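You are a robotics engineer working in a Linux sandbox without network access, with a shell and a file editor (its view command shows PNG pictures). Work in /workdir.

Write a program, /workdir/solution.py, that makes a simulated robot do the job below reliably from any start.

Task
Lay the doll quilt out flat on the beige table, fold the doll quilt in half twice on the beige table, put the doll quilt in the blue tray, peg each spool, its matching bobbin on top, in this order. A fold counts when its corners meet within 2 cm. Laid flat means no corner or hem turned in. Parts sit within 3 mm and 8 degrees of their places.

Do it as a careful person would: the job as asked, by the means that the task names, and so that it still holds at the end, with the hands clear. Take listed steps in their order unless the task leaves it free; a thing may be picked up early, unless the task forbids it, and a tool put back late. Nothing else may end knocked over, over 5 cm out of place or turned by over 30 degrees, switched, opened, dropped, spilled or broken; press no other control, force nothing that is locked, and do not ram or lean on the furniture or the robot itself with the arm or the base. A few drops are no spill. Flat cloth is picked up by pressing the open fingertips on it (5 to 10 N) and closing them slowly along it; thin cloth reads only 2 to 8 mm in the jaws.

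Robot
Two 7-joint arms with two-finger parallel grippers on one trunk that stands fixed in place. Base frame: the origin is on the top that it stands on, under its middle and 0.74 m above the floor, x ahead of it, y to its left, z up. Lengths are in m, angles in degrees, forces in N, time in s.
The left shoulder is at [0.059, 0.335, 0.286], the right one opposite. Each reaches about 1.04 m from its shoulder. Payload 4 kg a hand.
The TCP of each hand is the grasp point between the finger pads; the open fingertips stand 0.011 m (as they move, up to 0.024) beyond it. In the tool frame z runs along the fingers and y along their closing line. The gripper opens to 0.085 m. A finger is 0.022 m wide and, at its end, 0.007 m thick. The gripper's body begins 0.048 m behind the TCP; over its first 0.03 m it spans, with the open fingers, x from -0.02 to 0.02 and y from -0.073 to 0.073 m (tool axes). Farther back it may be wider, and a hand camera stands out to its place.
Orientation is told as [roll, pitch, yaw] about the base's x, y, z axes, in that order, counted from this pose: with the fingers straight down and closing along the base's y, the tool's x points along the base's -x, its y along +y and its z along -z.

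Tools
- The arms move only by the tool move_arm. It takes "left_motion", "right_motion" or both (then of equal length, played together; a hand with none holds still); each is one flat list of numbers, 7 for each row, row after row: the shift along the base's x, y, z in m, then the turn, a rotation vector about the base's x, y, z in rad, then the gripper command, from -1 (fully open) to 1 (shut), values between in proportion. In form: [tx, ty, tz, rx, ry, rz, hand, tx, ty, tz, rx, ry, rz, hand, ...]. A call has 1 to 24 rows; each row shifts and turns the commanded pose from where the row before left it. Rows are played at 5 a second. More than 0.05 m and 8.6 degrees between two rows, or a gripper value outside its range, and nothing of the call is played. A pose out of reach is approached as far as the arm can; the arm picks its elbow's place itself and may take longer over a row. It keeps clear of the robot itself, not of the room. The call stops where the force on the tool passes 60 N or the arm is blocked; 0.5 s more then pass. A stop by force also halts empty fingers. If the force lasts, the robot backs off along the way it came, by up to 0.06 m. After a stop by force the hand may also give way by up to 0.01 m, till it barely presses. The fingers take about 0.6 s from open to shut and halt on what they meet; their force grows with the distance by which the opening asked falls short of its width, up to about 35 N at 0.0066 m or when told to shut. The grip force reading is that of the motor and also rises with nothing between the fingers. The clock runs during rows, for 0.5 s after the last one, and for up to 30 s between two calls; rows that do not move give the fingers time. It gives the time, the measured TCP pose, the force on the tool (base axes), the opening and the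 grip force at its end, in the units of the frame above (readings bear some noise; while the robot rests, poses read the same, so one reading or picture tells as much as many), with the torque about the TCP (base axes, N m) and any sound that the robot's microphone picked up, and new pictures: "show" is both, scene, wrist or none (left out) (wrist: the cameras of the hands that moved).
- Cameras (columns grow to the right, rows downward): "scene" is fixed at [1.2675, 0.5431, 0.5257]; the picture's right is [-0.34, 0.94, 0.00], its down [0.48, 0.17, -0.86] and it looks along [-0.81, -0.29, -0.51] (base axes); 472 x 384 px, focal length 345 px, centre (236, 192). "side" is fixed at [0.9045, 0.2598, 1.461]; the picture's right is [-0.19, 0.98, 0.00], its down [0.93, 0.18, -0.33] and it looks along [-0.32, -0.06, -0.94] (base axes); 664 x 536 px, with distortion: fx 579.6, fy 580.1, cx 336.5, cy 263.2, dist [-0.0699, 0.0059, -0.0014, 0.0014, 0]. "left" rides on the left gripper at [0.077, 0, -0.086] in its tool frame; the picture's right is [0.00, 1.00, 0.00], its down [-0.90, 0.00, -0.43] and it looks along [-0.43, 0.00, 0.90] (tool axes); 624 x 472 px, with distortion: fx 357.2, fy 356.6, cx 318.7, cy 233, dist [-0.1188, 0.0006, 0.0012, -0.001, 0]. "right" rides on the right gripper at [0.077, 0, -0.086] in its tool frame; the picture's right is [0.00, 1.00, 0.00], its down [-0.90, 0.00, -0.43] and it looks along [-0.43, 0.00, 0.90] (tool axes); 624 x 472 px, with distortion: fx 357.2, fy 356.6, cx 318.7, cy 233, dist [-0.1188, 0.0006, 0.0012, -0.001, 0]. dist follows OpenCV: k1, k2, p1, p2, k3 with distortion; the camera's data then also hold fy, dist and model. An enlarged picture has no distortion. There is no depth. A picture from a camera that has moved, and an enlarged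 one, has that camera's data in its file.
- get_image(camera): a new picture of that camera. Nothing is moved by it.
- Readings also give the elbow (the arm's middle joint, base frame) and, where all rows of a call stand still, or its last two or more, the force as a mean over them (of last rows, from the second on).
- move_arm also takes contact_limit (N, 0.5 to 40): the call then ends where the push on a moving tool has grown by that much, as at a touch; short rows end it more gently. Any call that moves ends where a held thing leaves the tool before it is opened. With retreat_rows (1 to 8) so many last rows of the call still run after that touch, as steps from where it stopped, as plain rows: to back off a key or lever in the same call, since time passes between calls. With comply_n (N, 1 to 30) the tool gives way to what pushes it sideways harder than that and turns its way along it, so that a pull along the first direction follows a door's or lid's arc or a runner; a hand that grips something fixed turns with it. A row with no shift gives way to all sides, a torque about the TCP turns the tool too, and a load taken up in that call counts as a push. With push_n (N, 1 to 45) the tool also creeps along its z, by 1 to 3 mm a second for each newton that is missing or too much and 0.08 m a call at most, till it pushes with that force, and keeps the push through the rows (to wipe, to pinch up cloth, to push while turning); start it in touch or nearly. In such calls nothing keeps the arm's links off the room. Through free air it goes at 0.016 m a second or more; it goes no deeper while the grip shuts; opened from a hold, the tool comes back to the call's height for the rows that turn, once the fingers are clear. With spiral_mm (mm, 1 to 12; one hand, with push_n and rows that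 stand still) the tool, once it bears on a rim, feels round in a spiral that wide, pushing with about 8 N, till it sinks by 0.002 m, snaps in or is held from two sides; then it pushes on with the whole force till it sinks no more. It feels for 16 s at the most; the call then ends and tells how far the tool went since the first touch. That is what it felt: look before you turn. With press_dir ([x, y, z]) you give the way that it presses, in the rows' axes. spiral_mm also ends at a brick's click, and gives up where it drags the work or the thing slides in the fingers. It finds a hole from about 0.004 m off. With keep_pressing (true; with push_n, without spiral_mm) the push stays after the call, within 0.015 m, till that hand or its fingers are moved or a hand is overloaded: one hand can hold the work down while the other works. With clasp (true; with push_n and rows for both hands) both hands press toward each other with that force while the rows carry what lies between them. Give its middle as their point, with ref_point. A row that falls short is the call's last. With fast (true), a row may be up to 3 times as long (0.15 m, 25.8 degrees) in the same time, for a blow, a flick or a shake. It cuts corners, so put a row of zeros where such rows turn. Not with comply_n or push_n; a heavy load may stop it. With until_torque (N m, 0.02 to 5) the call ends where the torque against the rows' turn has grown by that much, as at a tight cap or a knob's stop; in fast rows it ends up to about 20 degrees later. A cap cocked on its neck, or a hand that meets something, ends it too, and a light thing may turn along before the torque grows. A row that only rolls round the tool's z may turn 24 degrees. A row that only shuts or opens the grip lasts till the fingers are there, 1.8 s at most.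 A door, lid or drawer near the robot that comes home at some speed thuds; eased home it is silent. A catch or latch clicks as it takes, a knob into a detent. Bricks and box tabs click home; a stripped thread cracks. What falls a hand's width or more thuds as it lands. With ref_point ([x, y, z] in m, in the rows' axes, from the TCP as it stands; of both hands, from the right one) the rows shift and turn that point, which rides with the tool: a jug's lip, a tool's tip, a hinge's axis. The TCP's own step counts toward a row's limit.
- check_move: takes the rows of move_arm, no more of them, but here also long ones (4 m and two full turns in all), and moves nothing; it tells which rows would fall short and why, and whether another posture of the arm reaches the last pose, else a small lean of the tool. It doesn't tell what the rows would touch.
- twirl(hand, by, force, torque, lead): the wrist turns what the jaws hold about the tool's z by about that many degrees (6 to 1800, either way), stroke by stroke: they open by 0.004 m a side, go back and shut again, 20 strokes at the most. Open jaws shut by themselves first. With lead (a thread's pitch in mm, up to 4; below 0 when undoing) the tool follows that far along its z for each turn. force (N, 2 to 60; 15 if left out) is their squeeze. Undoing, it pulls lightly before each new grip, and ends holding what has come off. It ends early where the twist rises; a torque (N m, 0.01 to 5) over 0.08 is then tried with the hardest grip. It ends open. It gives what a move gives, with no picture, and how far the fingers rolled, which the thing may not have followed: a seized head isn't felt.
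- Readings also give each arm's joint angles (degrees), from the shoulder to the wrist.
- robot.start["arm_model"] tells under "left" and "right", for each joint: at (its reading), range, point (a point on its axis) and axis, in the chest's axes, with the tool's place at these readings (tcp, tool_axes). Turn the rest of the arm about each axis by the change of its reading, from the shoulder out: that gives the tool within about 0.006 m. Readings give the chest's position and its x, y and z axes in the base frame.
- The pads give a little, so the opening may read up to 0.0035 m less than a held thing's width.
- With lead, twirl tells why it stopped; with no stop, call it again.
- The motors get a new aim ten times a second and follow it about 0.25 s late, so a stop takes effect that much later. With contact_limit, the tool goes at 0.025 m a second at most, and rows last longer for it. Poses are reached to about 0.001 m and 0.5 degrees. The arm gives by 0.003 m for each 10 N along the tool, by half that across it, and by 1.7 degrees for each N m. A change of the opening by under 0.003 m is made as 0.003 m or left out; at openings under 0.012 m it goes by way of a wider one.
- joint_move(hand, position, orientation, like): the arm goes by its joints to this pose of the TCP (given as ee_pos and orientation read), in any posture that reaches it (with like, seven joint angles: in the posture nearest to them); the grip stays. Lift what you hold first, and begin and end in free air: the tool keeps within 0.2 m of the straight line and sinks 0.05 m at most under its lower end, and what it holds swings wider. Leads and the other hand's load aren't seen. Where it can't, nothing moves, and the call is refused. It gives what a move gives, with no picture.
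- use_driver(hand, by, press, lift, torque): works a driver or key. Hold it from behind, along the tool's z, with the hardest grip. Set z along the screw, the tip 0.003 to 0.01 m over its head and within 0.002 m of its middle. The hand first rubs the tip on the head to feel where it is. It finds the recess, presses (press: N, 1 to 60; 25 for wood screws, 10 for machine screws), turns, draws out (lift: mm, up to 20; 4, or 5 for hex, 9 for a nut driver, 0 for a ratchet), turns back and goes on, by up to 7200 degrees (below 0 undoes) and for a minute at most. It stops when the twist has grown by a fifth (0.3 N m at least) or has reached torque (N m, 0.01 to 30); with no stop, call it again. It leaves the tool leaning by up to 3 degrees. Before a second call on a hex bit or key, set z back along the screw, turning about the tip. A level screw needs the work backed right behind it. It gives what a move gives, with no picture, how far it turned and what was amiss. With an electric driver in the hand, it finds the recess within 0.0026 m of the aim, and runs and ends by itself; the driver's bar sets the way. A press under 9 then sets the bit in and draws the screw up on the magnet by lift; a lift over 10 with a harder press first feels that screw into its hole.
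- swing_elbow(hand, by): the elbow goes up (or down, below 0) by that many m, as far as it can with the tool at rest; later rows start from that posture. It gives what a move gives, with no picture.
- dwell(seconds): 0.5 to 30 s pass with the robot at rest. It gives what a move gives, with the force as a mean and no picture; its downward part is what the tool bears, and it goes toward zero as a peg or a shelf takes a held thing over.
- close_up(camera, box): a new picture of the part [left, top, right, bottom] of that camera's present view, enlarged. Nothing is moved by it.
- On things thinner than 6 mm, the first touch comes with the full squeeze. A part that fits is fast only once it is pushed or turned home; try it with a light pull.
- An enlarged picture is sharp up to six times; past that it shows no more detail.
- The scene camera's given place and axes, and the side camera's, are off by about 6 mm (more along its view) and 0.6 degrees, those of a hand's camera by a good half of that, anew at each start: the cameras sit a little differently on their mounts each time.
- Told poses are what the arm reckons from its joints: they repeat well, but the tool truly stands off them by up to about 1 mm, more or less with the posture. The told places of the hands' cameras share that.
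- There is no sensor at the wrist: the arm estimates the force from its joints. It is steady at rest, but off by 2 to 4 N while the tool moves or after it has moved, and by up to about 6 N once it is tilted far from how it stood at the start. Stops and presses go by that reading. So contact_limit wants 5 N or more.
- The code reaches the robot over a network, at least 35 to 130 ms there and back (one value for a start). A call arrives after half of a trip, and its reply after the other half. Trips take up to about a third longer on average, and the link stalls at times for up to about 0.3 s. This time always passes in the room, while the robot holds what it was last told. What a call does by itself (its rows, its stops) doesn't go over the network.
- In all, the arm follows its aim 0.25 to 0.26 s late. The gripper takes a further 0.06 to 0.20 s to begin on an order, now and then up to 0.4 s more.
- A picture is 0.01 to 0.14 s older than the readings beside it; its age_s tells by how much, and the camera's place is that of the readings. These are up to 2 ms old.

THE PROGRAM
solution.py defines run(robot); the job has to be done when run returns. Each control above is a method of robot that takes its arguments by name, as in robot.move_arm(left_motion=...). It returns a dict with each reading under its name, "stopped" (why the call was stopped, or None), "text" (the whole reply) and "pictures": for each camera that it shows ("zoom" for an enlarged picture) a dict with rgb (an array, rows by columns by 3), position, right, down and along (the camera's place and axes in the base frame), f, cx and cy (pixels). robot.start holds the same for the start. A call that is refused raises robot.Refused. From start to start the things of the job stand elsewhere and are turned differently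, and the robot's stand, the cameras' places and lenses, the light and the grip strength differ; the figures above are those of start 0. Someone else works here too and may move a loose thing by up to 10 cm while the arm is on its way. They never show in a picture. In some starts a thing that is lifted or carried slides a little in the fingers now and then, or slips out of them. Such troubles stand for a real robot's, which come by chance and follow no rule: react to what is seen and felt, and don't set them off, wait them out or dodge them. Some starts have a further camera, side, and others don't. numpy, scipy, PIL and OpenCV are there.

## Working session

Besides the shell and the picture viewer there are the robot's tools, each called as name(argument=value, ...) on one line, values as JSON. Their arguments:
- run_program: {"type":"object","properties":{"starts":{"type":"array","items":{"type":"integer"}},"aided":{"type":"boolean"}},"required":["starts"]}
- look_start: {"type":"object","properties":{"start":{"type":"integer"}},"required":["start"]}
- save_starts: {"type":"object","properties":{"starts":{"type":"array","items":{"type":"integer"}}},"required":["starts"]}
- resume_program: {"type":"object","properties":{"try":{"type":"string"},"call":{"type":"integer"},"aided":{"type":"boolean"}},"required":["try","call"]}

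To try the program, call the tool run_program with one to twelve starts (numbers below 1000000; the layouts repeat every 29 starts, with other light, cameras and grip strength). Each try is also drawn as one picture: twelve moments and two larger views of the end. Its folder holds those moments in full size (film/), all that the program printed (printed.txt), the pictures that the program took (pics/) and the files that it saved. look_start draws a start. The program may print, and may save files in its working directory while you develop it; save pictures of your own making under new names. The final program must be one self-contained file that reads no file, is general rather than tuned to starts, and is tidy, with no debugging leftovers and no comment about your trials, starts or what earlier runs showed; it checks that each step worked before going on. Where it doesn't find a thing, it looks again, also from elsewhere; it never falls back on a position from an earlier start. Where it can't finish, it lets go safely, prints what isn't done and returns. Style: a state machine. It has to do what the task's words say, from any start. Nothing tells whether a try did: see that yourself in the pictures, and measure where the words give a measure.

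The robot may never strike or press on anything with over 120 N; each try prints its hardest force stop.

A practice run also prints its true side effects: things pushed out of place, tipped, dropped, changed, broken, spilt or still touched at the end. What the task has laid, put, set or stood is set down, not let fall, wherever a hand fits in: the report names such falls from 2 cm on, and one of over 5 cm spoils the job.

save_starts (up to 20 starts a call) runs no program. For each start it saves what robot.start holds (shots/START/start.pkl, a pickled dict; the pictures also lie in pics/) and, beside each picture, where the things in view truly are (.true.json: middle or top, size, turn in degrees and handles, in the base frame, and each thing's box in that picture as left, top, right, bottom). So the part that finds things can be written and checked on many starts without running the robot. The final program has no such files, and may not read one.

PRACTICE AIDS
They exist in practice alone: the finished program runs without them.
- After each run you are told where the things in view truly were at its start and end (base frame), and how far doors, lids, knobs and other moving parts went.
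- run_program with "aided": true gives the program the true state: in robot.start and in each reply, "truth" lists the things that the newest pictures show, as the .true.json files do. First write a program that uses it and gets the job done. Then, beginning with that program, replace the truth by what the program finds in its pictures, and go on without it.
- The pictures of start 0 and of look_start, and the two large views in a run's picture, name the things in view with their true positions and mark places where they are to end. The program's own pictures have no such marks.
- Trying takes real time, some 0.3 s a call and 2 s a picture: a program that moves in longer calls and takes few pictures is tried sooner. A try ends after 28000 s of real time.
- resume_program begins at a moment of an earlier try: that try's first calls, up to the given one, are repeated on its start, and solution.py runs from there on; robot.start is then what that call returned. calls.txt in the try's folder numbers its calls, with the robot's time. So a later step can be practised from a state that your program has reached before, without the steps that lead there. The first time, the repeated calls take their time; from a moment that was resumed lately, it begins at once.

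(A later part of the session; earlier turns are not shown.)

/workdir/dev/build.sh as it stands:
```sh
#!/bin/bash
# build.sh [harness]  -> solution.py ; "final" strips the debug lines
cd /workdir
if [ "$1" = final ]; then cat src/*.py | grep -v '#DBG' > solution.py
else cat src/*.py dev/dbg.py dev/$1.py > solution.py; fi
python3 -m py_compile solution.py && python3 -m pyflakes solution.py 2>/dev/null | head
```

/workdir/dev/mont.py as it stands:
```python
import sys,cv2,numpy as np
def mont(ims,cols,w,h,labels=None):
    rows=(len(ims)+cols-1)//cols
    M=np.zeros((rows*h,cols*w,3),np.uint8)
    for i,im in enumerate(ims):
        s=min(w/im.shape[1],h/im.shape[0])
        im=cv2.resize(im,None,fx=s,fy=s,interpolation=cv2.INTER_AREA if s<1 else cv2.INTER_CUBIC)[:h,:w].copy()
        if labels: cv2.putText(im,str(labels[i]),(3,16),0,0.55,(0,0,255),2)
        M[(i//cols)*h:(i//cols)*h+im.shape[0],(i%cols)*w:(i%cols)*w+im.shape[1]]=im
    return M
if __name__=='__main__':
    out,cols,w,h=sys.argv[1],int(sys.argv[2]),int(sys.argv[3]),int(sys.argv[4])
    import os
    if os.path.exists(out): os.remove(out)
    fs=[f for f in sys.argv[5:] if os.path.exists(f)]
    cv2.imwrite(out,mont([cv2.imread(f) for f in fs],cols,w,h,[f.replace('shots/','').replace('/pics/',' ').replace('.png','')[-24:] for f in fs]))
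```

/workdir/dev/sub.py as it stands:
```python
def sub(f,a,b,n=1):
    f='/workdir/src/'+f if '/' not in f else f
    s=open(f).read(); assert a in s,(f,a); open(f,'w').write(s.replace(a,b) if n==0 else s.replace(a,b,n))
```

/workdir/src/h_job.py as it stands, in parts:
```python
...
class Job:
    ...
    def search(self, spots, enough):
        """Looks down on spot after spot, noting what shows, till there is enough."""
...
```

```bash
cd /workdir && grep -vE "pic v|mount" runs/079_start51/log.txt | cut -c1-220 | tail -50; python3 dev/mont.py /tmp/m.png 4 400 320 runs/079_start51/v012*.png runs/079_start51/v013*.png runs/079_start51/v016*.png runs/079_start51/v017*.png $(ls runs/079_start51/q*.jpg | tail -4)
```

```text
 322.2 stretch 0.2 0.224
 322.2 room 0.0 0
 325.9    carried j3 [2, -3] gaps [0.002, 0.0023] Fz [3.1, 0.5] Q [(570, -447, 1), (257, -416, 22), (282, -148, 61), (515, -130, 66)] open 0.81 top 0.089 pair 315 all 419
 327.6    carried j3 [1, -2] gaps [0.002, 0.0023] Fz [0.9, -0.2] Q [(590, -348, 1), (268, -347, 21), (280, -31, 1), (521, -19, 4)] open 0.89 top 0.026 pair 322 all 443
 334.0    released j3 [0, -1] gaps [0.0497, 0.05] Fz [3.7, -0.9] Q [(592, -342, 1), (270, -346, 21), (250, -32, 1), (544, -19, 1)] open 0.93 top 0.021 pair 322 all 462
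 334.0 True
 341.0 quilt area 0.916 flat False box [0.3354 0.3351] 47.6 hem 0.99 Q [(592, -342, 1), (270, -346, 21), (250, -32, 1), (544, -19, 1)] open 0.93 top 0.021 pair 322 all 462
 341.0 SMOOTH 0.164 -1.0
 345.3 drift [ 0.0018 -0.0044] 0.03
 345.3 drift [ 0.0016 -0.0026] 0.04
 347.9    touch j3 [14, -5] gaps [0.0203, 0.0196] Fz [2.7, 1.6] Q [(593, -342, 1), (272, -346, 21), (250, -32, 1), (544, -19, 1)] open 0.93 top 0.021 pair 322 all 463
 347.9 room 0.0 0
 352.9    released j3 [16, -8] gaps [0.0203, 0.0196] Fz [1.8, -0.2] Q [(566, -391, 1), (245, -378, 22), (235, -60, 1), (552, -62, 1)] open 0.96 top 0.022 pair 323 all 468
 361.7 quilt area 0.955 flat False box [0.3388 0.3345] 44.4 hem 0.99 Q [(566, -391, 1), (245, -378, 22), (235, -60, 1), (552, -62, 1)] open 0.96 top 0.022 pair 323 all 468
 361.7 IRON
 366.3 drift [ 0.0022 -0.0048] 0.03
 366.3 drift [ 0.0022 -0.0036] 0.02
 368.9    touch j3 [9, -10] gaps [0.0295, 0.0308] Fz [3.0, 0.3] Q [(566, -391, 1), (245, -378, 22), (233, -61, 12), (554, -63, 1)] open 0.96 top 0.022 pair 323 all 469
 371.6    dab j3 [9, -10] gaps [0.0295, 0.0308] Fz [5.7, 5.5] Q [(566, -391, 1), (245, -378, 22), (231, -60, 7), (553, -62, 1)] open 0.96 top 0.022 pair 323 all 471
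 373.3    dab j3 [8, -10] gaps [0.0301, 0.0308] Fz [5.5, 7.0] Q [(566, -391, 1), (245, -378, 22), (232, -58, 0), (552, -62, 0)] open 0.96 top 0.022 pair 323 all 472
 376.8 curls [0.0034 0.0003] Q [(566, -391, 1), (245, -378, 22), (231, -59, 1), (552, -62, 1)] open 0.96 top 0.022 pair 323 all 472
 376.8 IRON
 380.5 drift [ 0.0022 -0.0044] 0.03
 380.5 drift [ 0.0026 -0.0026] 0.04
 383.2    touch j3 [12, -11] gaps [0.0295, 0.0301] Fz [1.6, 1.4] Q [(567, -392, 1), (245, -378, 22), (231, -59, 1), (552, -62, 1)] open 0.96 top 0.022 pair 323 all 473
 385.7    dab j3 [12, -11] gaps [0.0295, 0.0301] Fz [4.3, 5.9] Q [(566, -392, 1), (240, -378, 20), (231, -59, 1), (552, -62, 1)] open 0.96 top 0.020 pair 328 all 473
 387.5    dab j3 [13, -11] gaps [0.0295, 0.0301] Fz [5.0, 5.6] Q [(566, -392, 0), (233, -391, 4), (231, -59, 1), (552, -62, 1)] open 0.96 top 0.011 pair 332 all 473
 390.8 curls [ 0.0034  0.0003 -0.0004  0.0164] Q [(566, -392, 1), (244, -378, 21), (231, -59, 1), (552, -62, 1)] open 0.96 top 0.021 pair 323 all 472
 397.8 quilt area 0.963 flat False box [0.3397 0.3351] 44.5 hem 1.00 Q [(566, -392, 1), (244, -378, 21), (231, -59, 1), (552, -62, 1)] open 0.96 top 0.021 pair 323 all 472
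 402.3 drift [ 0.0018 -0.0056] 0.02
 402.3 drift [ 0.0024 -0.0044] 0.04
 405.1    touch gaps [0.05, 0.0504] R [398.0, -374.0] 22 Q [(566, -392, 1), (244, -378, 21), (231, -59, 1), (552, -62, 1)] open 0.96 top 0.021 pair 323 all 472
 407.5    ridge gaps [0.0209, 0.0212] R [399.0, -375.0] 25 Q [(553, -395, 1), (260, -382, 21), (239, -59, 1), (540, -62, 1)] open 0.91 top 0.021 pair 301 all 459
 418.3    closed gaps [0.002, 0.0023] R [398.0, -374.0] 27 Q [(547, -399, 1), (259, -379, 21), (244, -57, 1), (542, -65, 1)] open 0.89 top 0.023 pair 298 all 457
 424.6    carried gaps [0.002, 0.0023] R [249.0, -417.0] 34 Q [(400, -439, 1), (378, -416, 1), (392, -96, 1), (397, -107, 1)] open 0.49 top 0.026 pair 32 all 343
 428.8    released gaps [0.0497, 0.05] R [249.0, -428.0] 199 Q [(400, -439, 1), (378, -416, 1), (390, -96, 1), (395, -107, 1)] open 0.51 top 0.016 pair 32 all 343
 435.5 quilt area 0.487 flat False box [0.1659 0.3409] 45.5 hem 0.68 Q [(400, -439, 1), (378, -416, 1), (390, -96, 1), (395, -107, 1)] open 0.51 top 0.016 pair 32 all 343
 439.9 drift [ 0.0026 -0.0046] 0.02
 443.9    touch gaps [0.0851, 0.0851] R [321.0, -361.0] 13 Q [(399, -438, 1), (378, -416, 1), (390, -96, 1), (395, -107, 1)] open 0.51 top 0.016 pair 31 all 342
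 445.8    slid gaps [0.0851, 0.0851] R [323.0, -421.0] 12 Q [(401, -489, -15), (380, -474, 0), (397, -156, 1), (402, -167, 1)] open 0.50 top 0.015 pair 29 all 333
 447.5 drift [-0.0002  0.0028] 0.02
 449.1 drift [-0.0006  0.0066] 0.01
 449.1 TAKE lean 0 toward 0.3 lane 0.319 corners [[403.0, -156.0], [240.0, -159.0], [243.0, -494.0], [403.0, -496.0]] Q [(401, -489, -15), (380, -474, 0), (397, -156, 1), (402, -167, 1)] open 0.50 top 0.014 pair 29 all 3
 454.6    under gaps [0.0851, 0.0851] R [345.0, -466.0] 9 Q [(401, -489, -15), (380, -474, 0), (397, -156, 1), (402, -167, 1)] open 0.50 top 0.014 pair 29 all 333
 460.8    shut gaps [0.0851, 0.002] R [344.0, -491.0] 30 Q [(397, -496, 12), (380, -482, -1), (397, -156, 1), (402, -167, 1)] open 0.49 top 0.025 pair 26 all 341
 460.8 TURN goal [ 0.3435 -0.1744]
 466.0    swung gaps [0.0851, 0.002] R [344.0, -158.0] 36 Q [(402, -168, 29), (377, -190, 22), (397, -151, 1), (402, -158, 1)] open 0.25 top 0.033 pair 35 all 49
 467.1    open gaps [0.0851, 0.0259] R [343.0, -166.0] 44 Q [(401, -165, 26), (382, -190, 17), (397, -151, 1), (402, -158, 1)] open 0.25 top 0.030 pair 33 all 45
 469.2    out gaps [0.0851, 0.0259] R [343.0, -126.0] 114 Q [(400, -153, 12), (377, -180, 16), (397, -151, 1), (402, -158, 2)] open 0.26 top 0.016 pair 36 all 39
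 471.7 quilt area 0.244 flat False box [0.168  0.1679] 46.0 hem 0.53 Q [(400, -153, 12), (377, -180, 16), (397, -151, 1), (402, -158, 2)] open 0.26 top 0.016 pair 36 all 39
```

View /tmp/m.png

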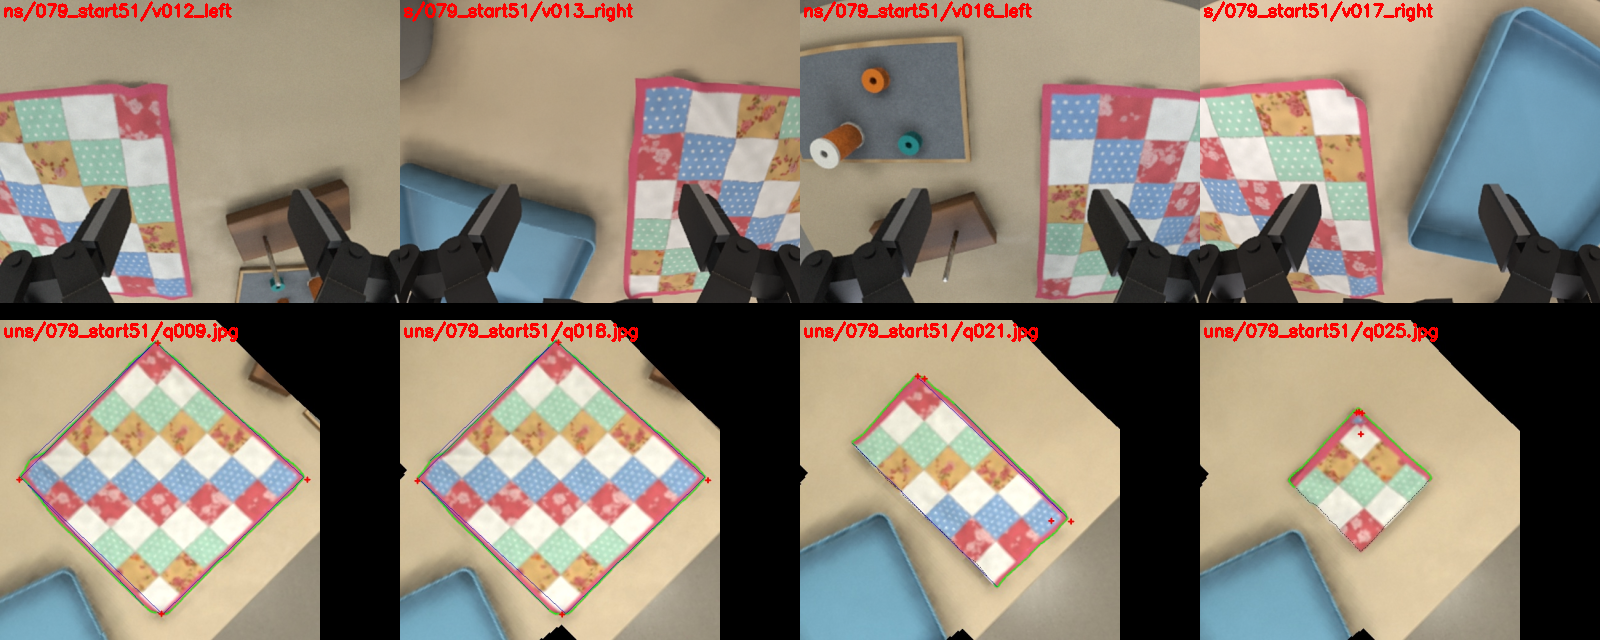

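```bash
cd /workdir && grep -n -E "^ *(22[0-9]|23[0-9]) " runs/079_start51/calls.txt | cut -c1-260 | head -30; tail -40 runs/079_start51/calls.txt | cut -c1-200 | head -24
```

```text
220:220 384.0 s move_arm
221:221 385.7 s move_arm
222:222 387.5 s move_arm
223:223 390.8 s move_arm
224:224 390.9 s get_image
225:225 391.0 s get_image
226:226 394.2 s move_arm
227:227 397.8 s move_arm
228:228 397.8 s get_image
229:229 402.3 s move_arm
230:230 402.3 s get_image
231:231 402.4 s get_image
232:232 403.6 s move_arm
233:233 405.1 s move_arm
234:234 407.5 s move_arm
235:235 418.3 s move_arm
236:236 423.6 s move_arm
237:237 424.6 s move_arm
238:238 426.3 s move_arm
239:239 428.8 s move_arm
221 385.7 s move_arm
222 387.5 s move_arm
223 390.8 s move_arm
224 390.9 s get_image
225 391.0 s get_image
226 394.2 s move_arm
227 397.8 s move_arm
228 397.8 s get_image
229 402.3 s move_arm
230 402.3 s get_image
231 402.4 s get_image
232 403.6 s move_arm
233 405.1 s move_arm
234 407.5 s move_arm
235 418.3 s move_arm
236 423.6 s move_arm
237 424.6 s move_arm
238 426.3 s move_arm
239 428.8 s move_arm
240 432.2 s move_arm
241 435.5 s move_arm
242 435.6 s get_image
243 439.9 s move_arm
244 440.0 s get_image
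```

```bash
cd /workdir && python3 - <<'E'
exec(open('dev/sub.py').read())
sub('dev/fl.sh','''    m=re.search(r'SPREAD (\\S+) (\\S+)',l)
    if m: out.append('L(%s,%s)'%(m.group(1).lstrip('0'),m.group(2)))
''','''    m=re.search(r'SPREAD (\\S+) (\\S+) (.*?) \\[',l)
    if m: out.append('L(%s,%s%s)'%(m.group(1).lstrip('0'),m.group(2),''.join(','+w for w in m.group(3).replace('quarter turn','QT').replace('turn over','TO').split() if w!='spread')))
    m=re.search(r'curls \\[(.*?)\\].*Q \\[(.*?)\\]',l) or re.search(r'curls \\[(.*?)\\]()',l)
    if m and len(m.group(1).split())==4: out.append('c%.0f/z%s'%(1000*max(map(float,m.group(1).split())),max([int(z) for z in re.findall(r'(-?\\d+)\\)',m.group(2))] or [''])))
''')
E
rm -rf bak/src_079; cp -r src bak/src_079; dev/build.sh r_q
```

```text
(no output)
```

run_program(starts=[53,54,55,56,57,58,59,60,61,62,63,64], aided=true)

```text
start 53: the program ran to its end; ended at 166 s after 83 calls; force stops 0; side effects: none; picture: runs/080_start53/film.png
truly, at the start (base frame, m): doll quilt middle [0.547, 0.454, 0.021], its own corners [[0.601, 0.43, 0.001], [0.555, 0.366, 0.001], [0.457, 0.561, 0.001], [0.615, 0.584, 0.006]], 27% lying open; beige table top [0.172, 0.082, 0.0], turned 45.0 degrees; basket top [0.201, -0.145, 0.004], turned 57.0 degrees; peg stand middle [0.682, 0.363, 0.042], turned 27.0 degrees; teal quilting spool middle [0.559, 0.261, 0.022], turned -93.0 degrees; teal bobbin middle [0.717, 0.176, 0.014], turned -17.0 degrees; orange quilting spool middle [0.772, 0.291, 0.03], turned 43.0 degrees; orange bobbin middle [0.778, 0.223, 0.014], turned 43.0 degrees; blue tray middle [0.201, -0.145, 0.02], turned 57.0 degrees
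truly, at the end (base frame, m): doll quilt middle [0.357, 0.248, 0.006], its own corners [[0.531, 0.252, 0.003], [0.478, 0.402, 0.002], [0.333, 0.118, 0.004], [0.249, 0.074, 0.001]], 45% lying open; beige table top [0.172, 0.082, 0.0], turned 45.0 degrees; basket top [0.201, -0.145, 0.004], turned 57.0 degrees; peg stand middle [0.682, 0.363, 0.042], turned 27.0 degrees; teal quilting spool middle [0.671, 0.461, 0.022], turned -62.0 degrees; teal bobbin middle [0.717, 0.176, 0.014], turned -17.0 degrees; orange quilting spool middle [0.772, 0.291, 0.03], turned 43.0 degrees; orange bobbin middle [0.778, 0.223, 0.014], turned 43.0 degrees
le "solution.py", line 1959, in <lambda>
    yield "spread", lambda: cloth.spread(quilt, hems, lengthwise=narrow)
                            ~~~~~~~~~~~~^^^^^^^^^^^^^^^^^^^^^^^^^^^^^^^^
  File "solution.py", line 1260, in spread
    log('SPREAD', round(edge.length, 3), round(edge.hem, 2), 'lw' * lengthwise, 'over' * turn_over, _S['job'].moves[-1], [(round(float(p.xy @ U), 3), round(float(p.xy @ V), 3), int(p.lean)) for p in pinches.values()])  #DBG
                                                             ~~~~~^~~~~~~~~~~~
TypeError: can't multiply sequence by non-int of type 'numpy.bool'

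start 54: the program ran to its end; ended at 159 s after 91 calls; force stops 0; side effects: none; picture: runs/080_start54/film.png
truly, at the start (base frame, m): doll quilt middle [0.52, 0.475, 0.018], its own corners [[0.557, 0.473, 0.001], [0.525, 0.395, 0.001], [0.44, 0.576, 0.001], [0.588, 0.61, 0.002]], 28% lying open; beige table top [0.172, 0.082, 0.0], turned 45.0 degrees; basket top [0.216, -0.124, 0.004], turned 38.0 degrees; peg stand middle [0.674, 0.376, 0.042], turned 38.0 degrees; teal quilting spool middle [0.655, 0.048, 0.022], turned -145.0 degrees; teal bobbin middle [0.704, 0.128, 0.006], turned -94.0 degrees; orange quilting spool middle [0.784, 0.3, 0.03], turned 52.0 degrees; orange bobbin middle [0.801, 0.234, 0.014], turned 52.0 degrees; blue tray middle [0.216, -0.124, 0.02], turned 38.0 degrees
truly, at the end (base frame, m): doll quilt middle [0.364, 0.218, 0.005], its own corners [[0.514, 0.095, 0.001], [0.445, 0.388, 0.001], [0.411, 0.152, 0.006], [0.222, 0.083, 0.001]], 58% lying open; beige table top [0.172, 0.082, 0.0], turned 45.0 degrees; basket top [0.216, -0.124, 0.004], turned 38.0 degrees; peg stand middle [0.674, 0.376, 0.042], turned 38.0 degrees; teal quilting spool middle [0.668, 0.26, 0.022], turned -112.0 degrees; teal bobbin middle [0.731, 0.231, 0.014], turned -83.0 degrees; orange quilting spool middle [0.784, 0.3, 0.03], turned 52.0 degrees; orange bobbin middle [0.801, 0.234, 0.014], turned 52.0 degrees
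lay the quilt out flat: the left hand has no cloth
bda: cloth.spread(quilt, list(filter(quilt.sticks_out, hems)), lengthwise=narrow)
                            ~~~~~~~~~~~~^^^^^^^^^^^^^^^^^^^^^^^^^^^^^^^^^^^^^^^^^^^^^^^^^^^^^^^^^^^^^^^^
  File "solution.py", line 1260, in spread
    log('SPREAD', round(edge.length, 3), round(edge.hem, 2), 'lw' * lengthwise, 'over' * turn_over, _S['job'].moves[-1], [(round(float(p.xy @ U), 3), round(float(p.xy @ V), 3), int(p.lean)) for p in pinches.values()])  #DBG
                                                             ~~~~~^~~~~~~~~~~~
TypeError: can't multiply sequence by non-int of type 'numpy.bool'

start 55: the program ran to its end; ended at 52 s after 21 calls; force stops 0; side effects: none; picture: runs/080_start55/film.png
truly, at the start (base frame, m): doll quilt middle [0.52, 0.437, 0.021], its own corners [[0.558, 0.448, 0.001], [0.564, 0.367, 0.001], [0.427, 0.409, 0.001], [0.494, 0.603, 0.003]], 27% lying open; beige table top [0.172, 0.082, 0.0], turned 45.0 degrees; basket top [0.204, -0.148, 0.004], turned 48.0 degrees; peg stand middle [0.68, 0.312, 0.042], turned 47.0 degrees; teal quilting spool middle [0.772, 0.412, 0.022], turned 165.0 degrees; teal bobbin middle [0.826, 0.382, 0.006], turned -26.0 degrees; orange quilting spool middle [0.779, 0.289, 0.03], turned 45.0 degrees; orange bobbin middle [0.787, 0.221, 0.014], turned 45.0 degrees; blue tray middle [0.204, -0.148, 0.02], turned 48.0 degrees
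truly, at the end (base frame, m): doll quilt middle [0.403, 0.139, 0.007], its own corners [[0.489, 0.141, 0.001], [0.318, 0.315, 0.006], [0.552, 0.216, 0.001], [0.465, -0.035, 0.001]], 58% lying open; beige table top [0.172, 0.082, 0.0], turned 45.0 degrees; basket top [0.204, -0.148, 0.004], turned 48.0 degrees; peg stand middle [0.68, 0.312, 0.042], turned 47.0 degrees; teal quilting spool middle [0.772, 0.412, 0.022], turned 165.0 degrees; teal bobbin middle [0.826, 0.382, 0.006], turned -26.0 degrees; orange quilting spool middle [0.779, 0.289, 0.03], turned 45.0 degrees; orange bobbin middle [0.787, 0.221, 0.014], turned 45.0 degrees
le "solution.py", line 1959, in <lambda>
    yield "spread", lambda: cloth.spread(quilt, hems, lengthwise=narrow)
                            ~~~~~~~~~~~~^^^^^^^^^^^^^^^^^^^^^^^^^^^^^^^^
  File "solution.py", line 1260, in spread
    log('SPREAD', round(edge.length, 3), round(edge.hem, 2), 'lw' * lengthwise, 'over' * turn_over, _S['job'].moves[-1], [(round(float(p.xy @ U), 3), round(float(p.xy @ V), 3), int(p.lean)) for p in pinches.values()])  #DBG
                                                             ~~~~~^~~~~~~~~~~~
TypeError: can't multiply sequence by non-int of type 'numpy.bool'

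start 56: the program ran to its end; ended at 290 s after 144 calls; force stops 0; side effects: none; picture: runs/080_start56/film.png
truly, at the start (base frame, m): doll quilt middle [0.519, 0.466, 0.019], its own corners [[0.564, 0.468, 0.003], [0.551, 0.389, 0.001], [0.434, 0.515, 0.001], [0.505, 0.625, 0.002]], 27% lying open; beige table top [0.172, 0.082, 0.0], turned 45.0 degrees; basket top [0.264, -0.144, 0.004], turned 34.0 degrees; peg stand middle [0.706, 0.334, 0.042], turned 46.0 degrees; teal quilting spool middle [0.584, 0.25, 0.022], turned 21.0 degrees; teal bobbin middle [0.544, 0.218, 0.006], turned -96.0 degrees; orange quilting spool middle [0.779, 0.278, 0.03], turned 44.0 degrees; orange bobbin middle [0.787, 0.21, 0.014], turned 44.0 degrees; blue tray middle [0.264, -0.144, 0.02], turned 34.0 degrees
truly, at the end (base frame, m): doll quilt middle [0.336, 0.256, 0.013], its own corners [[0.364, 0.401, 0.013], [0.375, 0.342, 0.008], [0.209, 0.138, 0.001], [0.313, 0.154, 0.031]], 31% lying open; beige table top [0.172, 0.082, 0.0], turned 45.0 degrees; basket top [0.264, -0.144, 0.004], turned 34.0 degrees; peg stand middle [0.706, 0.334, 0.042], turned 46.0 degrees; teal quilting spool middle [0.661, 0.419, 0.022], turned 39.0 degrees; teal bobbin middle [0.61, 0.37, 0.006], turned -108.0 degrees; orange quilting spool middle [0.779, 0.278, 0.03], turned 44.0 degrees; orange bobbin middle [0.787, 0.21, 0.014], turned 44.0 degrees; blue tray middle [0.264, -0.144, 0.02], turned 34.0 degrees
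le "solution.py", line 1959, in <lambda>
    yield "spread", lambda: cloth.spread(quilt, hems, lengthwise=narrow)
                            ~~~~~~~~~~~~^^^^^^^^^^^^^^^^^^^^^^^^^^^^^^^^
  File "solution.py", line 1260, in spread
    log('SPREAD', round(edge.length, 3), round(edge.hem, 2), 'lw' * lengthwise, 'over' * turn_over, _S['job'].moves[-1], [(round(float(p.xy @ U), 3), round(float(p.xy @ V), 3), int(p.lean)) for p in pinches.values()])  #DBG
                                                             ~~~~~^~~~~~~~~~~~
TypeError: can't multiply sequence by non-int of type 'numpy.bool'

start 57: the program ran to its end; ended at 132 s after 68 calls; force stops 0; side effects: none; picture: runs/080_start57/film.png
truly, at the start (base frame, m): doll quilt middle [0.511, 0.441, 0.023], its own corners [[0.583, 0.404, 0.001], [0.521, 0.35, 0.001], [0.425, 0.486, 0.001], [0.59, 0.583, 0.002]], 27% lying open; beige table top [0.172, 0.082, 0.0], turned 45.0 degrees; basket top [0.22, -0.186, 0.004], turned 41.0 degrees; peg stand middle [0.683, 0.377, 0.042], turned 53.0 degrees; teal quilting spool middle [0.787, 0.437, 0.022], turned -31.0 degrees; teal bobbin middle [0.708, 0.261, 0.014], turned -100.0 degrees; orange quilting spool middle [0.779, 0.289, 0.03], turned 45.0 degrees; orange bobbin middle [0.787, 0.221, 0.014], turned 45.0 degrees; blue tray middle [0.22, -0.186, 0.02], turned 41.0 degrees
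truly, at the end (base frame, m): doll quilt middle [0.445, 0.144, 0.002], its own corners [[0.291, 0.16, 0.001], [0.443, 0.373, 0.003], [0.679, 0.136, 0.001], [0.43, -0.057, 0.009]], 89% lying open; beige table top [0.172, 0.082, 0.0], turned 45.0 degrees; basket top [0.22, -0.186, 0.004], turned 41.0 degrees; peg stand middle [0.683, 0.377, 0.042], turned 53.0 degrees; teal quilting spool middle [0.787, 0.437, 0.022], turned -31.0 degrees; teal bobbin middle [0.708, 0.261, 0.014], turned -100.0 degrees; orange quilting spool middle [0.779, 0.289, 0.03], turned 45.0 degrees; orange bobbin middle [0.787, 0.221, 0.014], turned 45.0 degrees
rn", lambda: cloth.spread(quilt, sides, turn_over=flap, lengthwise=True)
                                  ~~~~~~~~~~~~^^^^^^^^^^^^^^^^^^^^^^^^^^^^^^^^^^^^^^^^^^^^^^^
  File "solution.py", line 1260, in spread
    log('SPREAD', round(edge.length, 3), round(edge.hem, 2), 'lw' * lengthwise, 'over' * turn_over, _S['job'].moves[-1], [(round(float(p.xy @ U), 3), round(float(p.xy @ V), 3), int(p.lean)) for p in pinches.values()])  #DBG
                                                                                ~~~~~~~^~~~~~~~~~~
TypeError: can't multiply sequence by non-int of type 'numpy.bool'

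start 58: the program ran to its end; ended at 148 s after 68 calls; force stops 0; side effects: none; picture: runs/080_start58/film.png
truly, at the start (base frame, m): doll quilt middle [0.53, 0.477, 0.019], its own corners [[0.569, 0.499, 0.003], [0.582, 0.421, 0.001], [0.423, 0.541, 0.001], [0.497, 0.623, 0.001]], 26% lying open; beige table top [0.172, 0.082, 0.0], turned 45.0 degrees; basket top [0.26, -0.167, 0.004], turned 35.0 degrees; peg stand middle [0.693, 0.369, 0.042], turned 70.0 degrees; teal quilting spool middle [0.627, 0.167, 0.022], turned -77.0 degrees; teal bobbin middle [0.885, 0.338, 0.006], turned -5.0 degrees; orange quilting spool middle [0.774, 0.284, 0.03], turned 47.0 degrees; orange bobbin middle [0.785, 0.217, 0.014], turned 47.0 degrees; blue tray middle [0.26, -0.167, 0.02], turned 35.0 degrees
truly, at the end (base frame, m): doll quilt middle [0.505, 0.118, 0.005], its own corners [[0.624, 0.296, 0.001], [0.536, 0.171, 0.006], [0.394, -0.077, 0.011], [0.335, 0.194, 0.001]], 60% lying open; beige table top [0.172, 0.082, 0.0], turned 45.0 degrees; basket top [0.26, -0.167, 0.004], turned 35.0 degrees; peg stand middle [0.693, 0.369, 0.042], turned 70.0 degrees; teal quilting spool middle [0.72, 0.221, 0.03], turned -70.0 degrees; teal bobbin middle [0.885, 0.338, 0.006], turned -5.0 degrees; orange quilting spool middle [0.774, 0.284, 0.03], turned 47.0 degrees; orange bobbin middle [0.785, 0.217, 0.014], turned 47.0 degrees
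le "solution.py", line 1959, in <lambda>
    yield "spread", lambda: cloth.spread(quilt, hems, lengthwise=narrow)
                            ~~~~~~~~~~~~^^^^^^^^^^^^^^^^^^^^^^^^^^^^^^^^
  File "solution.py", line 1260, in spread
    log('SPREAD', round(edge.length, 3), round(edge.hem, 2), 'lw' * lengthwise, 'over' * turn_over, _S['job'].moves[-1], [(round(float(p.xy @ U), 3), round(float(p.xy @ V), 3), int(p.lean)) for p in pinches.values()])  #DBG
                                                             ~~~~~^~~~~~~~~~~~
TypeError: can't multiply sequence by non-int of type 'numpy.bool'

start 59: the program ran to its end; ended at 167 s after 76 calls; force stops 0; side effects: none; picture: runs/080_start59/film.png
truly, at the start (base frame, m): doll quilt middle [0.49, 0.496, 0.022], its own corners [[0.538, 0.517, 0.001], [0.542, 0.433, 0.001], [0.38, 0.54, 0.001], [0.505, 0.637, 0.002]], 27% lying open; beige table top [0.172, 0.082, 0.0], turned 45.0 degrees; basket top [0.22, -0.191, 0.004], turned 35.0 degrees; peg stand middle [0.665, 0.346, 0.042], turned 39.0 degrees; teal quilting spool middle [0.917, 0.311, 0.022], turned 156.0 degrees; teal bobbin middle [0.698, 0.194, 0.014], turned 106.0 degrees; orange quilting spool middle [0.767, 0.275, 0.03], turned 52.0 degrees; orange bobbin middle [0.783, 0.209, 0.014], turned 52.0 degrees; blue tray middle [0.22, -0.191, 0.02], turned 35.0 degrees
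truly, at the end (base frame, m): doll quilt middle [0.512, 0.109, 0.008], its own corners [[0.499, 0.227, 0.001], [0.566, 0.139, 0.001], [0.475, -0.086, 0.002], [0.343, 0.191, 0.012]], 56% lying open; beige table top [0.172, 0.082, 0.0], turned 45.0 degrees; basket top [0.22, -0.191, 0.004], turned 35.0 degrees; peg stand middle [0.665, 0.346, 0.042], turned 39.0 degrees; teal quilting spool middle [0.917, 0.311, 0.022], turned 156.0 degrees; teal bobbin middle [0.698, 0.194, 0.014], turned 106.0 degrees; orange quilting spool middle [0.767, 0.275, 0.03], turned 52.0 degrees; orange bobbin middle [0.783, 0.209, 0.014], turned 52.0 degrees
le "solution.py", line 1959, in <lambda>
    yield "spread", lambda: cloth.spread(quilt, hems, lengthwise=narrow)
                            ~~~~~~~~~~~~^^^^^^^^^^^^^^^^^^^^^^^^^^^^^^^^
  File "solution.py", line 1260, in spread
    log('SPREAD', round(edge.length, 3), round(edge.hem, 2), 'lw' * lengthwise, 'over' * turn_over, _S['job'].moves[-1], [(round(float(p.xy @ U), 3), round(float(p.xy @ V), 3), int(p.lean)) for p in pinches.values()])  #DBG
                                                             ~~~~~^~~~~~~~~~~~
TypeError: can't multiply sequence by non-int of type 'numpy.bool'

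start 60: the program ran to its end; ended at 157 s after 79 calls; force stops 0; side effects: none; picture: runs/080_start60/film.png
truly, at the start (base frame, m): doll quilt middle [0.535, 0.447, 0.016], its own corners [[0.569, 0.455, 0.006], [0.591, 0.393, 0.001], [0.407, 0.473, 0.008], [0.51, 0.605, 0.002]], 31% lying open; beige table top [0.172, 0.082, 0.0], turned 45.0 degrees; basket top [0.236, -0.164, 0.004], turned 22.0 degrees; peg stand middle [0.696, 0.374, 0.042], turned 57.0 degrees; teal quilting spool middle [0.895, 0.327, 0.022], turned -23.0 degrees; teal bobbin middle [0.633, 0.239, 0.006], turned -6.0 degrees; orange quilting spool middle [0.782, 0.276, 0.03], turned 39.0 degrees; orange bobbin middle [0.784, 0.207, 0.014], turned 39.0 degrees; blue tray middle [0.236, -0.164, 0.02], turned 22.0 degrees
truly, at the end (base frame, m): doll quilt middle [0.293, 0.204, 0.007], its own corners [[0.393, 0.046, 0.004], [0.44, 0.369, 0.001], [0.329, 0.114, 0.001], [0.206, 0.148, 0.001]], 47% lying open; beige table top [0.172, 0.082, 0.0], turned 45.0 degrees; basket top [0.236, -0.164, 0.004], turned 22.0 degrees; peg stand middle [0.696, 0.374, 0.042], turned 57.0 degrees; teal quilting spool middle [0.895, 0.327, 0.022], turned -23.0 degrees; teal bobbin middle [0.72, 0.23, 0.014], turned -6.0 degrees; orange quilting spool middle [0.782, 0.276, 0.03], turned 39.0 degrees; orange bobbin middle [0.784, 0.207, 0.014], turned 39.0 degrees; blue tray middle [0.236, -0.164, 0.02], turned 22.0 degrees
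lay the quilt out flat: the left hand has no cloth
lay the quilt out flat: the left hand has no cloth
bda: cloth.spread(quilt, list(filter(quilt.sticks_out, hems)), lengthwise=narrow)
                            ~~~~~~~~~~~~^^^^^^^^^^^^^^^^^^^^^^^^^^^^^^^^^^^^^^^^^^^^^^^^^^^^^^^^^^^^^^^^
  File "solution.py", line 1260, in spread
    log('SPREAD', round(edge.length, 3), round(edge.hem, 2), 'lw' * lengthwise, 'over' * turn_over, _S['job'].moves[-1], [(round(float(p.xy @ U), 3), round(float(p.xy @ V), 3), int(p.lean)) for p in pinches.values()])  #DBG
                                                             ~~~~~^~~~~~~~~~~~
TypeError: can't multiply sequence by non-int of type 'numpy.bool'

start 61: the program ran to its end; ended at 159 s after 70 calls; force stops 0; side effects: none; picture: runs/080_start61/film.png
truly, at the start (base frame, m): doll quilt middle [0.556, 0.447, 0.018], its own corners [[0.602, 0.45, 0.001], [0.617, 0.371, 0.001], [0.421, 0.398, 0.001], [0.503, 0.602, 0.001]], 33% lying open; beige table top [0.172, 0.082, 0.0], turned 45.0 degrees; basket top [0.268, -0.142, 0.004], turned 47.0 degrees; peg stand middle [0.683, 0.322, 0.042], turned 47.0 degrees; teal quilting spool middle [0.73, 0.183, 0.03], turned 53.0 degrees; teal bobbin middle [0.792, 0.423, 0.006], turned -108.0 degrees; orange quilting spool middle [0.779, 0.28, 0.03], turned 44.0 degrees; orange bobbin middle [0.786, 0.212, 0.014], turned 44.0 degrees; blue tray middle [0.268, -0.142, 0.02], turned 47.0 degrees
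truly, at the end (base frame, m): doll quilt middle [0.514, 0.106, 0.009], its own corners [[0.356, 0.176, 0.001], [0.426, -0.071, 0.001], [0.634, 0.169, 0.037], [0.637, 0.17, 0.001]], 41% lying open; beige table top [0.172, 0.082, 0.0], turned 45.0 degrees; basket top [0.268, -0.142, 0.004], turned 47.0 degrees; peg stand middle [0.683, 0.322, 0.042], turned 47.0 degrees; teal quilting spool middle [0.73, 0.183, 0.03], turned 53.0 degrees; teal bobbin middle [0.792, 0.423, 0.006], turned -108.0 degrees; orange quilting spool middle [0.779, 0.28, 0.03], turned 44.0 degrees; orange bobbin middle [0.786, 0.212, 0.014], turned 44.0 degrees; blue tray middle [0.268, -0.142, 0.02], turned 47.0 degrees
lay the quilt out flat: the right hand has no cloth
bda: cloth.spread(quilt, list(filter(quilt.sticks_out, hems)), lengthwise=narrow)
                            ~~~~~~~~~~~~^^^^^^^^^^^^^^^^^^^^^^^^^^^^^^^^^^^^^^^^^^^^^^^^^^^^^^^^^^^^^^^^
  File "solution.py", line 1260, in spread
    log('SPREAD', round(edge.length, 3), round(edge.hem, 2), 'lw' * lengthwise, 'over' * turn_over, _S['job'].moves[-1], [(round(float(p.xy @ U), 3), round(float(p.xy @ V), 3), int(p.lean)) for p in pinches.values()])  #DBG
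                                                             ~~~~~^~~~~~~~~~~~
TypeError: can't multiply sequence by non-int of type 'numpy.bool'

start 62: the program ran to its end; ended at 290 s after 144 calls; force stops 0; side effects: none; picture: runs/080_start62/film.png
truly, at the start (base frame, m): doll quilt middle [0.54, 0.442, 0.02], its own corners [[0.581, 0.455, 0.001], [0.582, 0.329, 0.001], [0.417, 0.462, 0.004], [0.532, 0.6, 0.001]], 31% lying open; beige table top [0.172, 0.082, 0.0], turned 45.0 degrees; basket top [0.224, -0.158, 0.004], turned 43.0 degrees; peg stand middle [0.658, 0.334, 0.042], turned 38.0 degrees; teal quilting spool middle [0.842, 0.289, 0.03], turned -169.0 degrees; teal bobbin middle [0.632, 0.051, 0.006], turned 83.0 degrees; orange quilting spool middle [0.773, 0.288, 0.03], turned 44.0 degrees; orange bobbin middle [0.781, 0.22, 0.014], turned 44.0 degrees; blue tray middle [0.224, -0.158, 0.02], turned 43.0 degrees
truly, at the end (base frame, m): doll quilt middle [0.446, 0.134, 0.002], its own corners [[0.437, 0.356, 0.001], [0.673, 0.133, 0.008], [0.484, -0.062, 0.005], [0.292, 0.172, 0.003]], 87% lying open; beige table top [0.172, 0.082, 0.0], turned 45.0 degrees; basket top [0.224, -0.158, 0.004], turned 43.0 degrees; peg stand middle [0.658, 0.334, 0.042], turned 38.0 degrees; teal quilting spool middle [0.842, 0.289, 0.03], turned -169.0 degrees; teal bobbin middle [0.72, 0.23, 0.014], turned 99.0 degrees; orange quilting spool middle [0.773, 0.288, 0.03], turned 44.0 degrees; orange bobbin middle [0.781, 0.22, 0.014], turned 44.0 degrees
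rn", lambda: cloth.spread(quilt, sides, turn_over=flap, lengthwise=True)
                                  ~~~~~~~~~~~~^^^^^^^^^^^^^^^^^^^^^^^^^^^^^^^^^^^^^^^^^^^^^^^
  File "solution.py", line 1260, in spread
    log('SPREAD', round(edge.length, 3), round(edge.hem, 2), 'lw' * lengthwise, 'over' * turn_over, _S['job'].moves[-1], [(round(float(p.xy @ U), 3), round(float(p.xy @ V), 3), int(p.lean)) for p in pinches.values()])  #DBG
                                                                                ~~~~~~~^~~~~~~~~~~
TypeError: can't multiply sequence by non-int of type 'numpy.bool'

start 63: the program ran to its end; ended at 441 s after 197 calls; force stops 0; side effects: none; picture: runs/080_start63/film.png
truly, at the start (base frame, m): doll quilt middle [0.518, 0.475, 0.017], its own corners [[0.559, 0.481, 0.001], [0.547, 0.397, 0.001], [0.402, 0.548, 0.001], [0.576, 0.619, 0.002]], 29% lying open; beige table top [0.172, 0.082, 0.0], turned 45.0 degrees; basket top [0.269, -0.157, 0.004], turned 45.0 degrees; peg stand middle [0.685, 0.319, 0.042], turned 40.0 degrees; teal quilting spool middle [0.717, 0.188, 0.03], turned 56.0 degrees; teal bobbin middle [0.655, 0.472, 0.006], turned 141.0 degrees; orange quilting spool middle [0.776, 0.282, 0.03], turned 45.0 degrees; orange bobbin middle [0.784, 0.214, 0.014], turned 45.0 degrees; blue tray middle [0.269, -0.157, 0.02], turned 45.0 degrees
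truly, at the end (base frame, m): doll quilt middle [0.446, 0.102, 0.007], its own corners [[0.425, 0.326, 0.001], [0.598, 0.091, 0.005], [0.478, -0.079, 0.006], [0.404, 0.136, 0.004]], 56% lying open; beige table top [0.172, 0.082, 0.0], turned 45.0 degrees; basket top [0.269, -0.157, 0.004], turned 45.0 degrees; peg stand middle [0.685, 0.319, 0.042], turned 40.0 degrees; teal quilting spool middle [0.717, 0.188, 0.03], turned 56.0 degrees; teal bobbin middle [0.655, 0.472, 0.006], turned 141.0 degrees; orange quilting spool middle [0.776, 0.282, 0.03], turned 45.0 degrees; orange bobbin middle [0.784, 0.214, 0.014], turned 45.0 degrees; blue tray middle [0.269, -0.157, 0.02], turned 45.0 degrees; peg stand parts board middle [0.78, 0.249, 0.004], turned 45.0 degrees
lay the quilt out flat: the left hand has no cloth
lay the quilt out flat: the left hand has no cloth
lay the quilt out flat: the left hand has no cloth
lay the quilt out flat: stopped in row 4 (left hand): the held thing left the tool; the commanded pose is now the measured one

start 64: the program ran to its end; ended at 393 s after 188 calls; force stops 0; side effects: none; picture: runs/080_start64/film.png
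truly, at the start (base frame, m): doll quilt middle [0.589, 0.515, 0.021], its own corners [[0.622, 0.528, 0.001], [0.616, 0.432, 0.001], [0.449, 0.504, 0.001], [0.593, 0.672, 0.001]], 30% lying open; beige table top [0.172, 0.082, 0.0], turned 45.0 degrees; basket top [0.228, -0.183, 0.004], turned 59.0 degrees; peg stand middle [0.653, 0.353, 0.042], turned 42.0 degrees; teal quilting spool middle [0.755, 0.406, 0.022], turned -101.0 degrees; teal bobbin middle [0.497, 0.252, 0.006], turned 105.0 degrees; orange quilting spool middle [0.779, 0.289, 0.03], turned 45.0 degrees; orange bobbin middle [0.787, 0.221, 0.014], turned 45.0 degrees; blue tray middle [0.228, -0.183, 0.02], turned 59.0 degrees
truly, at the end (base frame, m): doll quilt middle [0.383, 0.108, 0.01], its own corners [[0.416, 0.305, 0.007], [0.412, 0.218, 0.017], [0.46, -0.062, 0.001], [0.415, 0.122, 0.001]], 31% lying open; beige table top [0.172, 0.082, 0.0], turned 45.0 degrees; basket top [0.228, -0.183, 0.004], turned 59.0 degrees; peg stand middle [0.653, 0.353, 0.042], turned 42.0 degrees; teal quilting spool middle [0.755, 0.406, 0.022], turned -101.0 degrees; teal bobbin middle [0.551, 0.39, 0.006], turned 110.0 degrees; orange quilting spool middle [0.779, 0.289, 0.03], turned 45.0 degrees; orange bobbin middle [0.787, 0.221, 0.014], turned 45.0 degrees; blue tray middle [0.228, -0.183, 0.02], turned 59.0 degrees
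lay the quilt out flat: stopped in row 3 (left hand): the held thing left the tool; the commanded pose is now the measured one
le "solution.py", line 1959, in <lambda>
    yield "spread", lambda: cloth.spread(quilt, hems, lengthwise=narrow)
                            ~~~~~~~~~~~~^^^^^^^^^^^^^^^^^^^^^^^^^^^^^^^^
  File "solution.py", line 1260, in spread
    log('SPREAD', round(edge.length, 3), round(edge.hem, 2), 'lw' * lengthwise, 'over' * turn_over, _S['job'].moves[-1], [(round(float(p.xy @ U), 3), round(float(p.xy @ V), 3), int(p.lean)) for p in pinches.values()])  #DBG
                                                             ~~~~~^~~~~~~~~~~~
TypeError: can't multiply sequence by non-int of type 'numpy.bool'
```

```bash
cd /workdir && python3 - <<'E'
exec(open('dev/sub.py').read())
sub('src/f_cloth.py',"'lw' * lengthwise, 'over' * turn_over,","'lw' if lengthwise else '', 'over' if turn_over else '',")
E
dev/fl.sh 080
```

```text
080_start53: SURVEY@0 CLEAR@13 .26 D .35 L(.282,0.0,stretch) .39 L(.306,0.03,stretch) .43 CRASH 166.4 END real 523 calls 83
080_start54: SURVEY@0 CLEAR@6 .27 D <the left hand has no cloth> .26 D .34 L(.273,0.0,stretch) .56 L(.316,0.14,stretch) .56 CRASH 159.0 END real 506 calls 91
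080_start55: SURVEY@0 CLEAR@7 .26 D .56 CRASH 51.5 END real 154 calls 21
080_start56: SURVEY@0 CLEAR@9 .26 D .33 D .35 L(.235,0.99,stretch) .36 L(.26,0.92,stretch) .30 D .29 L(.272,0.44,stretch) .29 CRASH 290.1 END real 898 calls 144
080_start57: SURVEY@0 CLEAR@7 .26 D .39 L(.296,1.0,stretch) .71 L(.276,0.94) .74 S .87 CRASH 131.5 END real 454 calls 68
080_start58: SURVEY@0 CLEAR@6 .24 D .26 D .37 L(.336,0.23,stretch) .58 CRASH 147.6 END real 451 calls 68
080_start59: SURVEY@0 CLEAR@7 .26 D .24 L(.229,0.07,stretch) .20 D .31 L(.237,0.86,stretch) .55 CRASH 167.1 END real 633 calls 76
080_start60: SURVEY@0 CLEAR@6 .29 D <the left hand has no cloth> .29 D <the left hand has no cloth> .19 D .30 L(.243,0.05,stretch) .46 CRASH 157.1 END real 485 calls 79
080_start61: SURVEY@0 CLEAR@7 .32 D .26 L(.271,0.16,stretch) <the right hand has no cloth> .20 D .27 L(.326,0.3,stretch) .39 CRASH 158.6 END real 571 calls 70
080_start62: SURVEY@0 CLEAR@13 .30 D .25 D .36 L(.365,0.41,stretch) .37 L(.263,0.94,stretch) .63 L(.287,1.0) .68 L(.273,1.0) .83 S .85 CRASH 290.0 END real 896 calls 144
080_start63: SURVEY@0 CLEAR@6 .28 D <the left hand has no cloth> .28 D <the left hand has no cloth> .18 D .25 D .27 D .28 D .44 L(.334,0.0,stretch) .42 L(.268,1.0,stretch) <the left hand has no cloth> .17 D .20 D <stopped in row 4 (left hand): the held thing left the tool; > .18 D .24 D .34 L(.234,0.76,stretch) 441.2 END real 1536 calls 197
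080_start64: SURVEY@0 CLEAR@7 .28 D .35 L(.298,1.0,stretch) <stopped in row 3 (left hand): the held thing left the tool; > .22 D .28 L(.33,0.5,stretch) .23 D .26 L(.363,0.13,stretch) .24 D .36 L(.324,0.22,stretch) .29 L(.245,0.85,stretch) .39 D .28 CRASH 392.8 END real 1421 calls 188
```

```bash
cd /workdir && cat dev/qm.py; python3 dev/qm.py 080 10 190 63 64 56 60 54
```

```text
import sys,glob,cv2,numpy as np
sys.path.insert(0,'/workdir/dev'); from mont import mont
# qm.py run cols size starts... : one row of quilt plans per start
run,cols,size=sys.argv[1],int(sys.argv[2]),int(sys.argv[3]); ims=[];lab=[]
for s in sys.argv[4:]:
    s,_,skip=s.partition(':'); fs=sorted(glob.glob('/workdir/runs/%s_start%s/q*.jpg'%(run,s)))[int(skip or 0):][:cols]
    ims+=[cv2.imread(f)[15:-15,15:-15] for f in fs]+[np.zeros((9,9,3),np.uint8)]*(cols-len(fs)); lab+=[s+' '+f[-7:-4] for f in fs]+['']*(cols-len(fs))
cv2.imwrite('/tmp/m.png',mont(ims,cols,size,size,lab))
```

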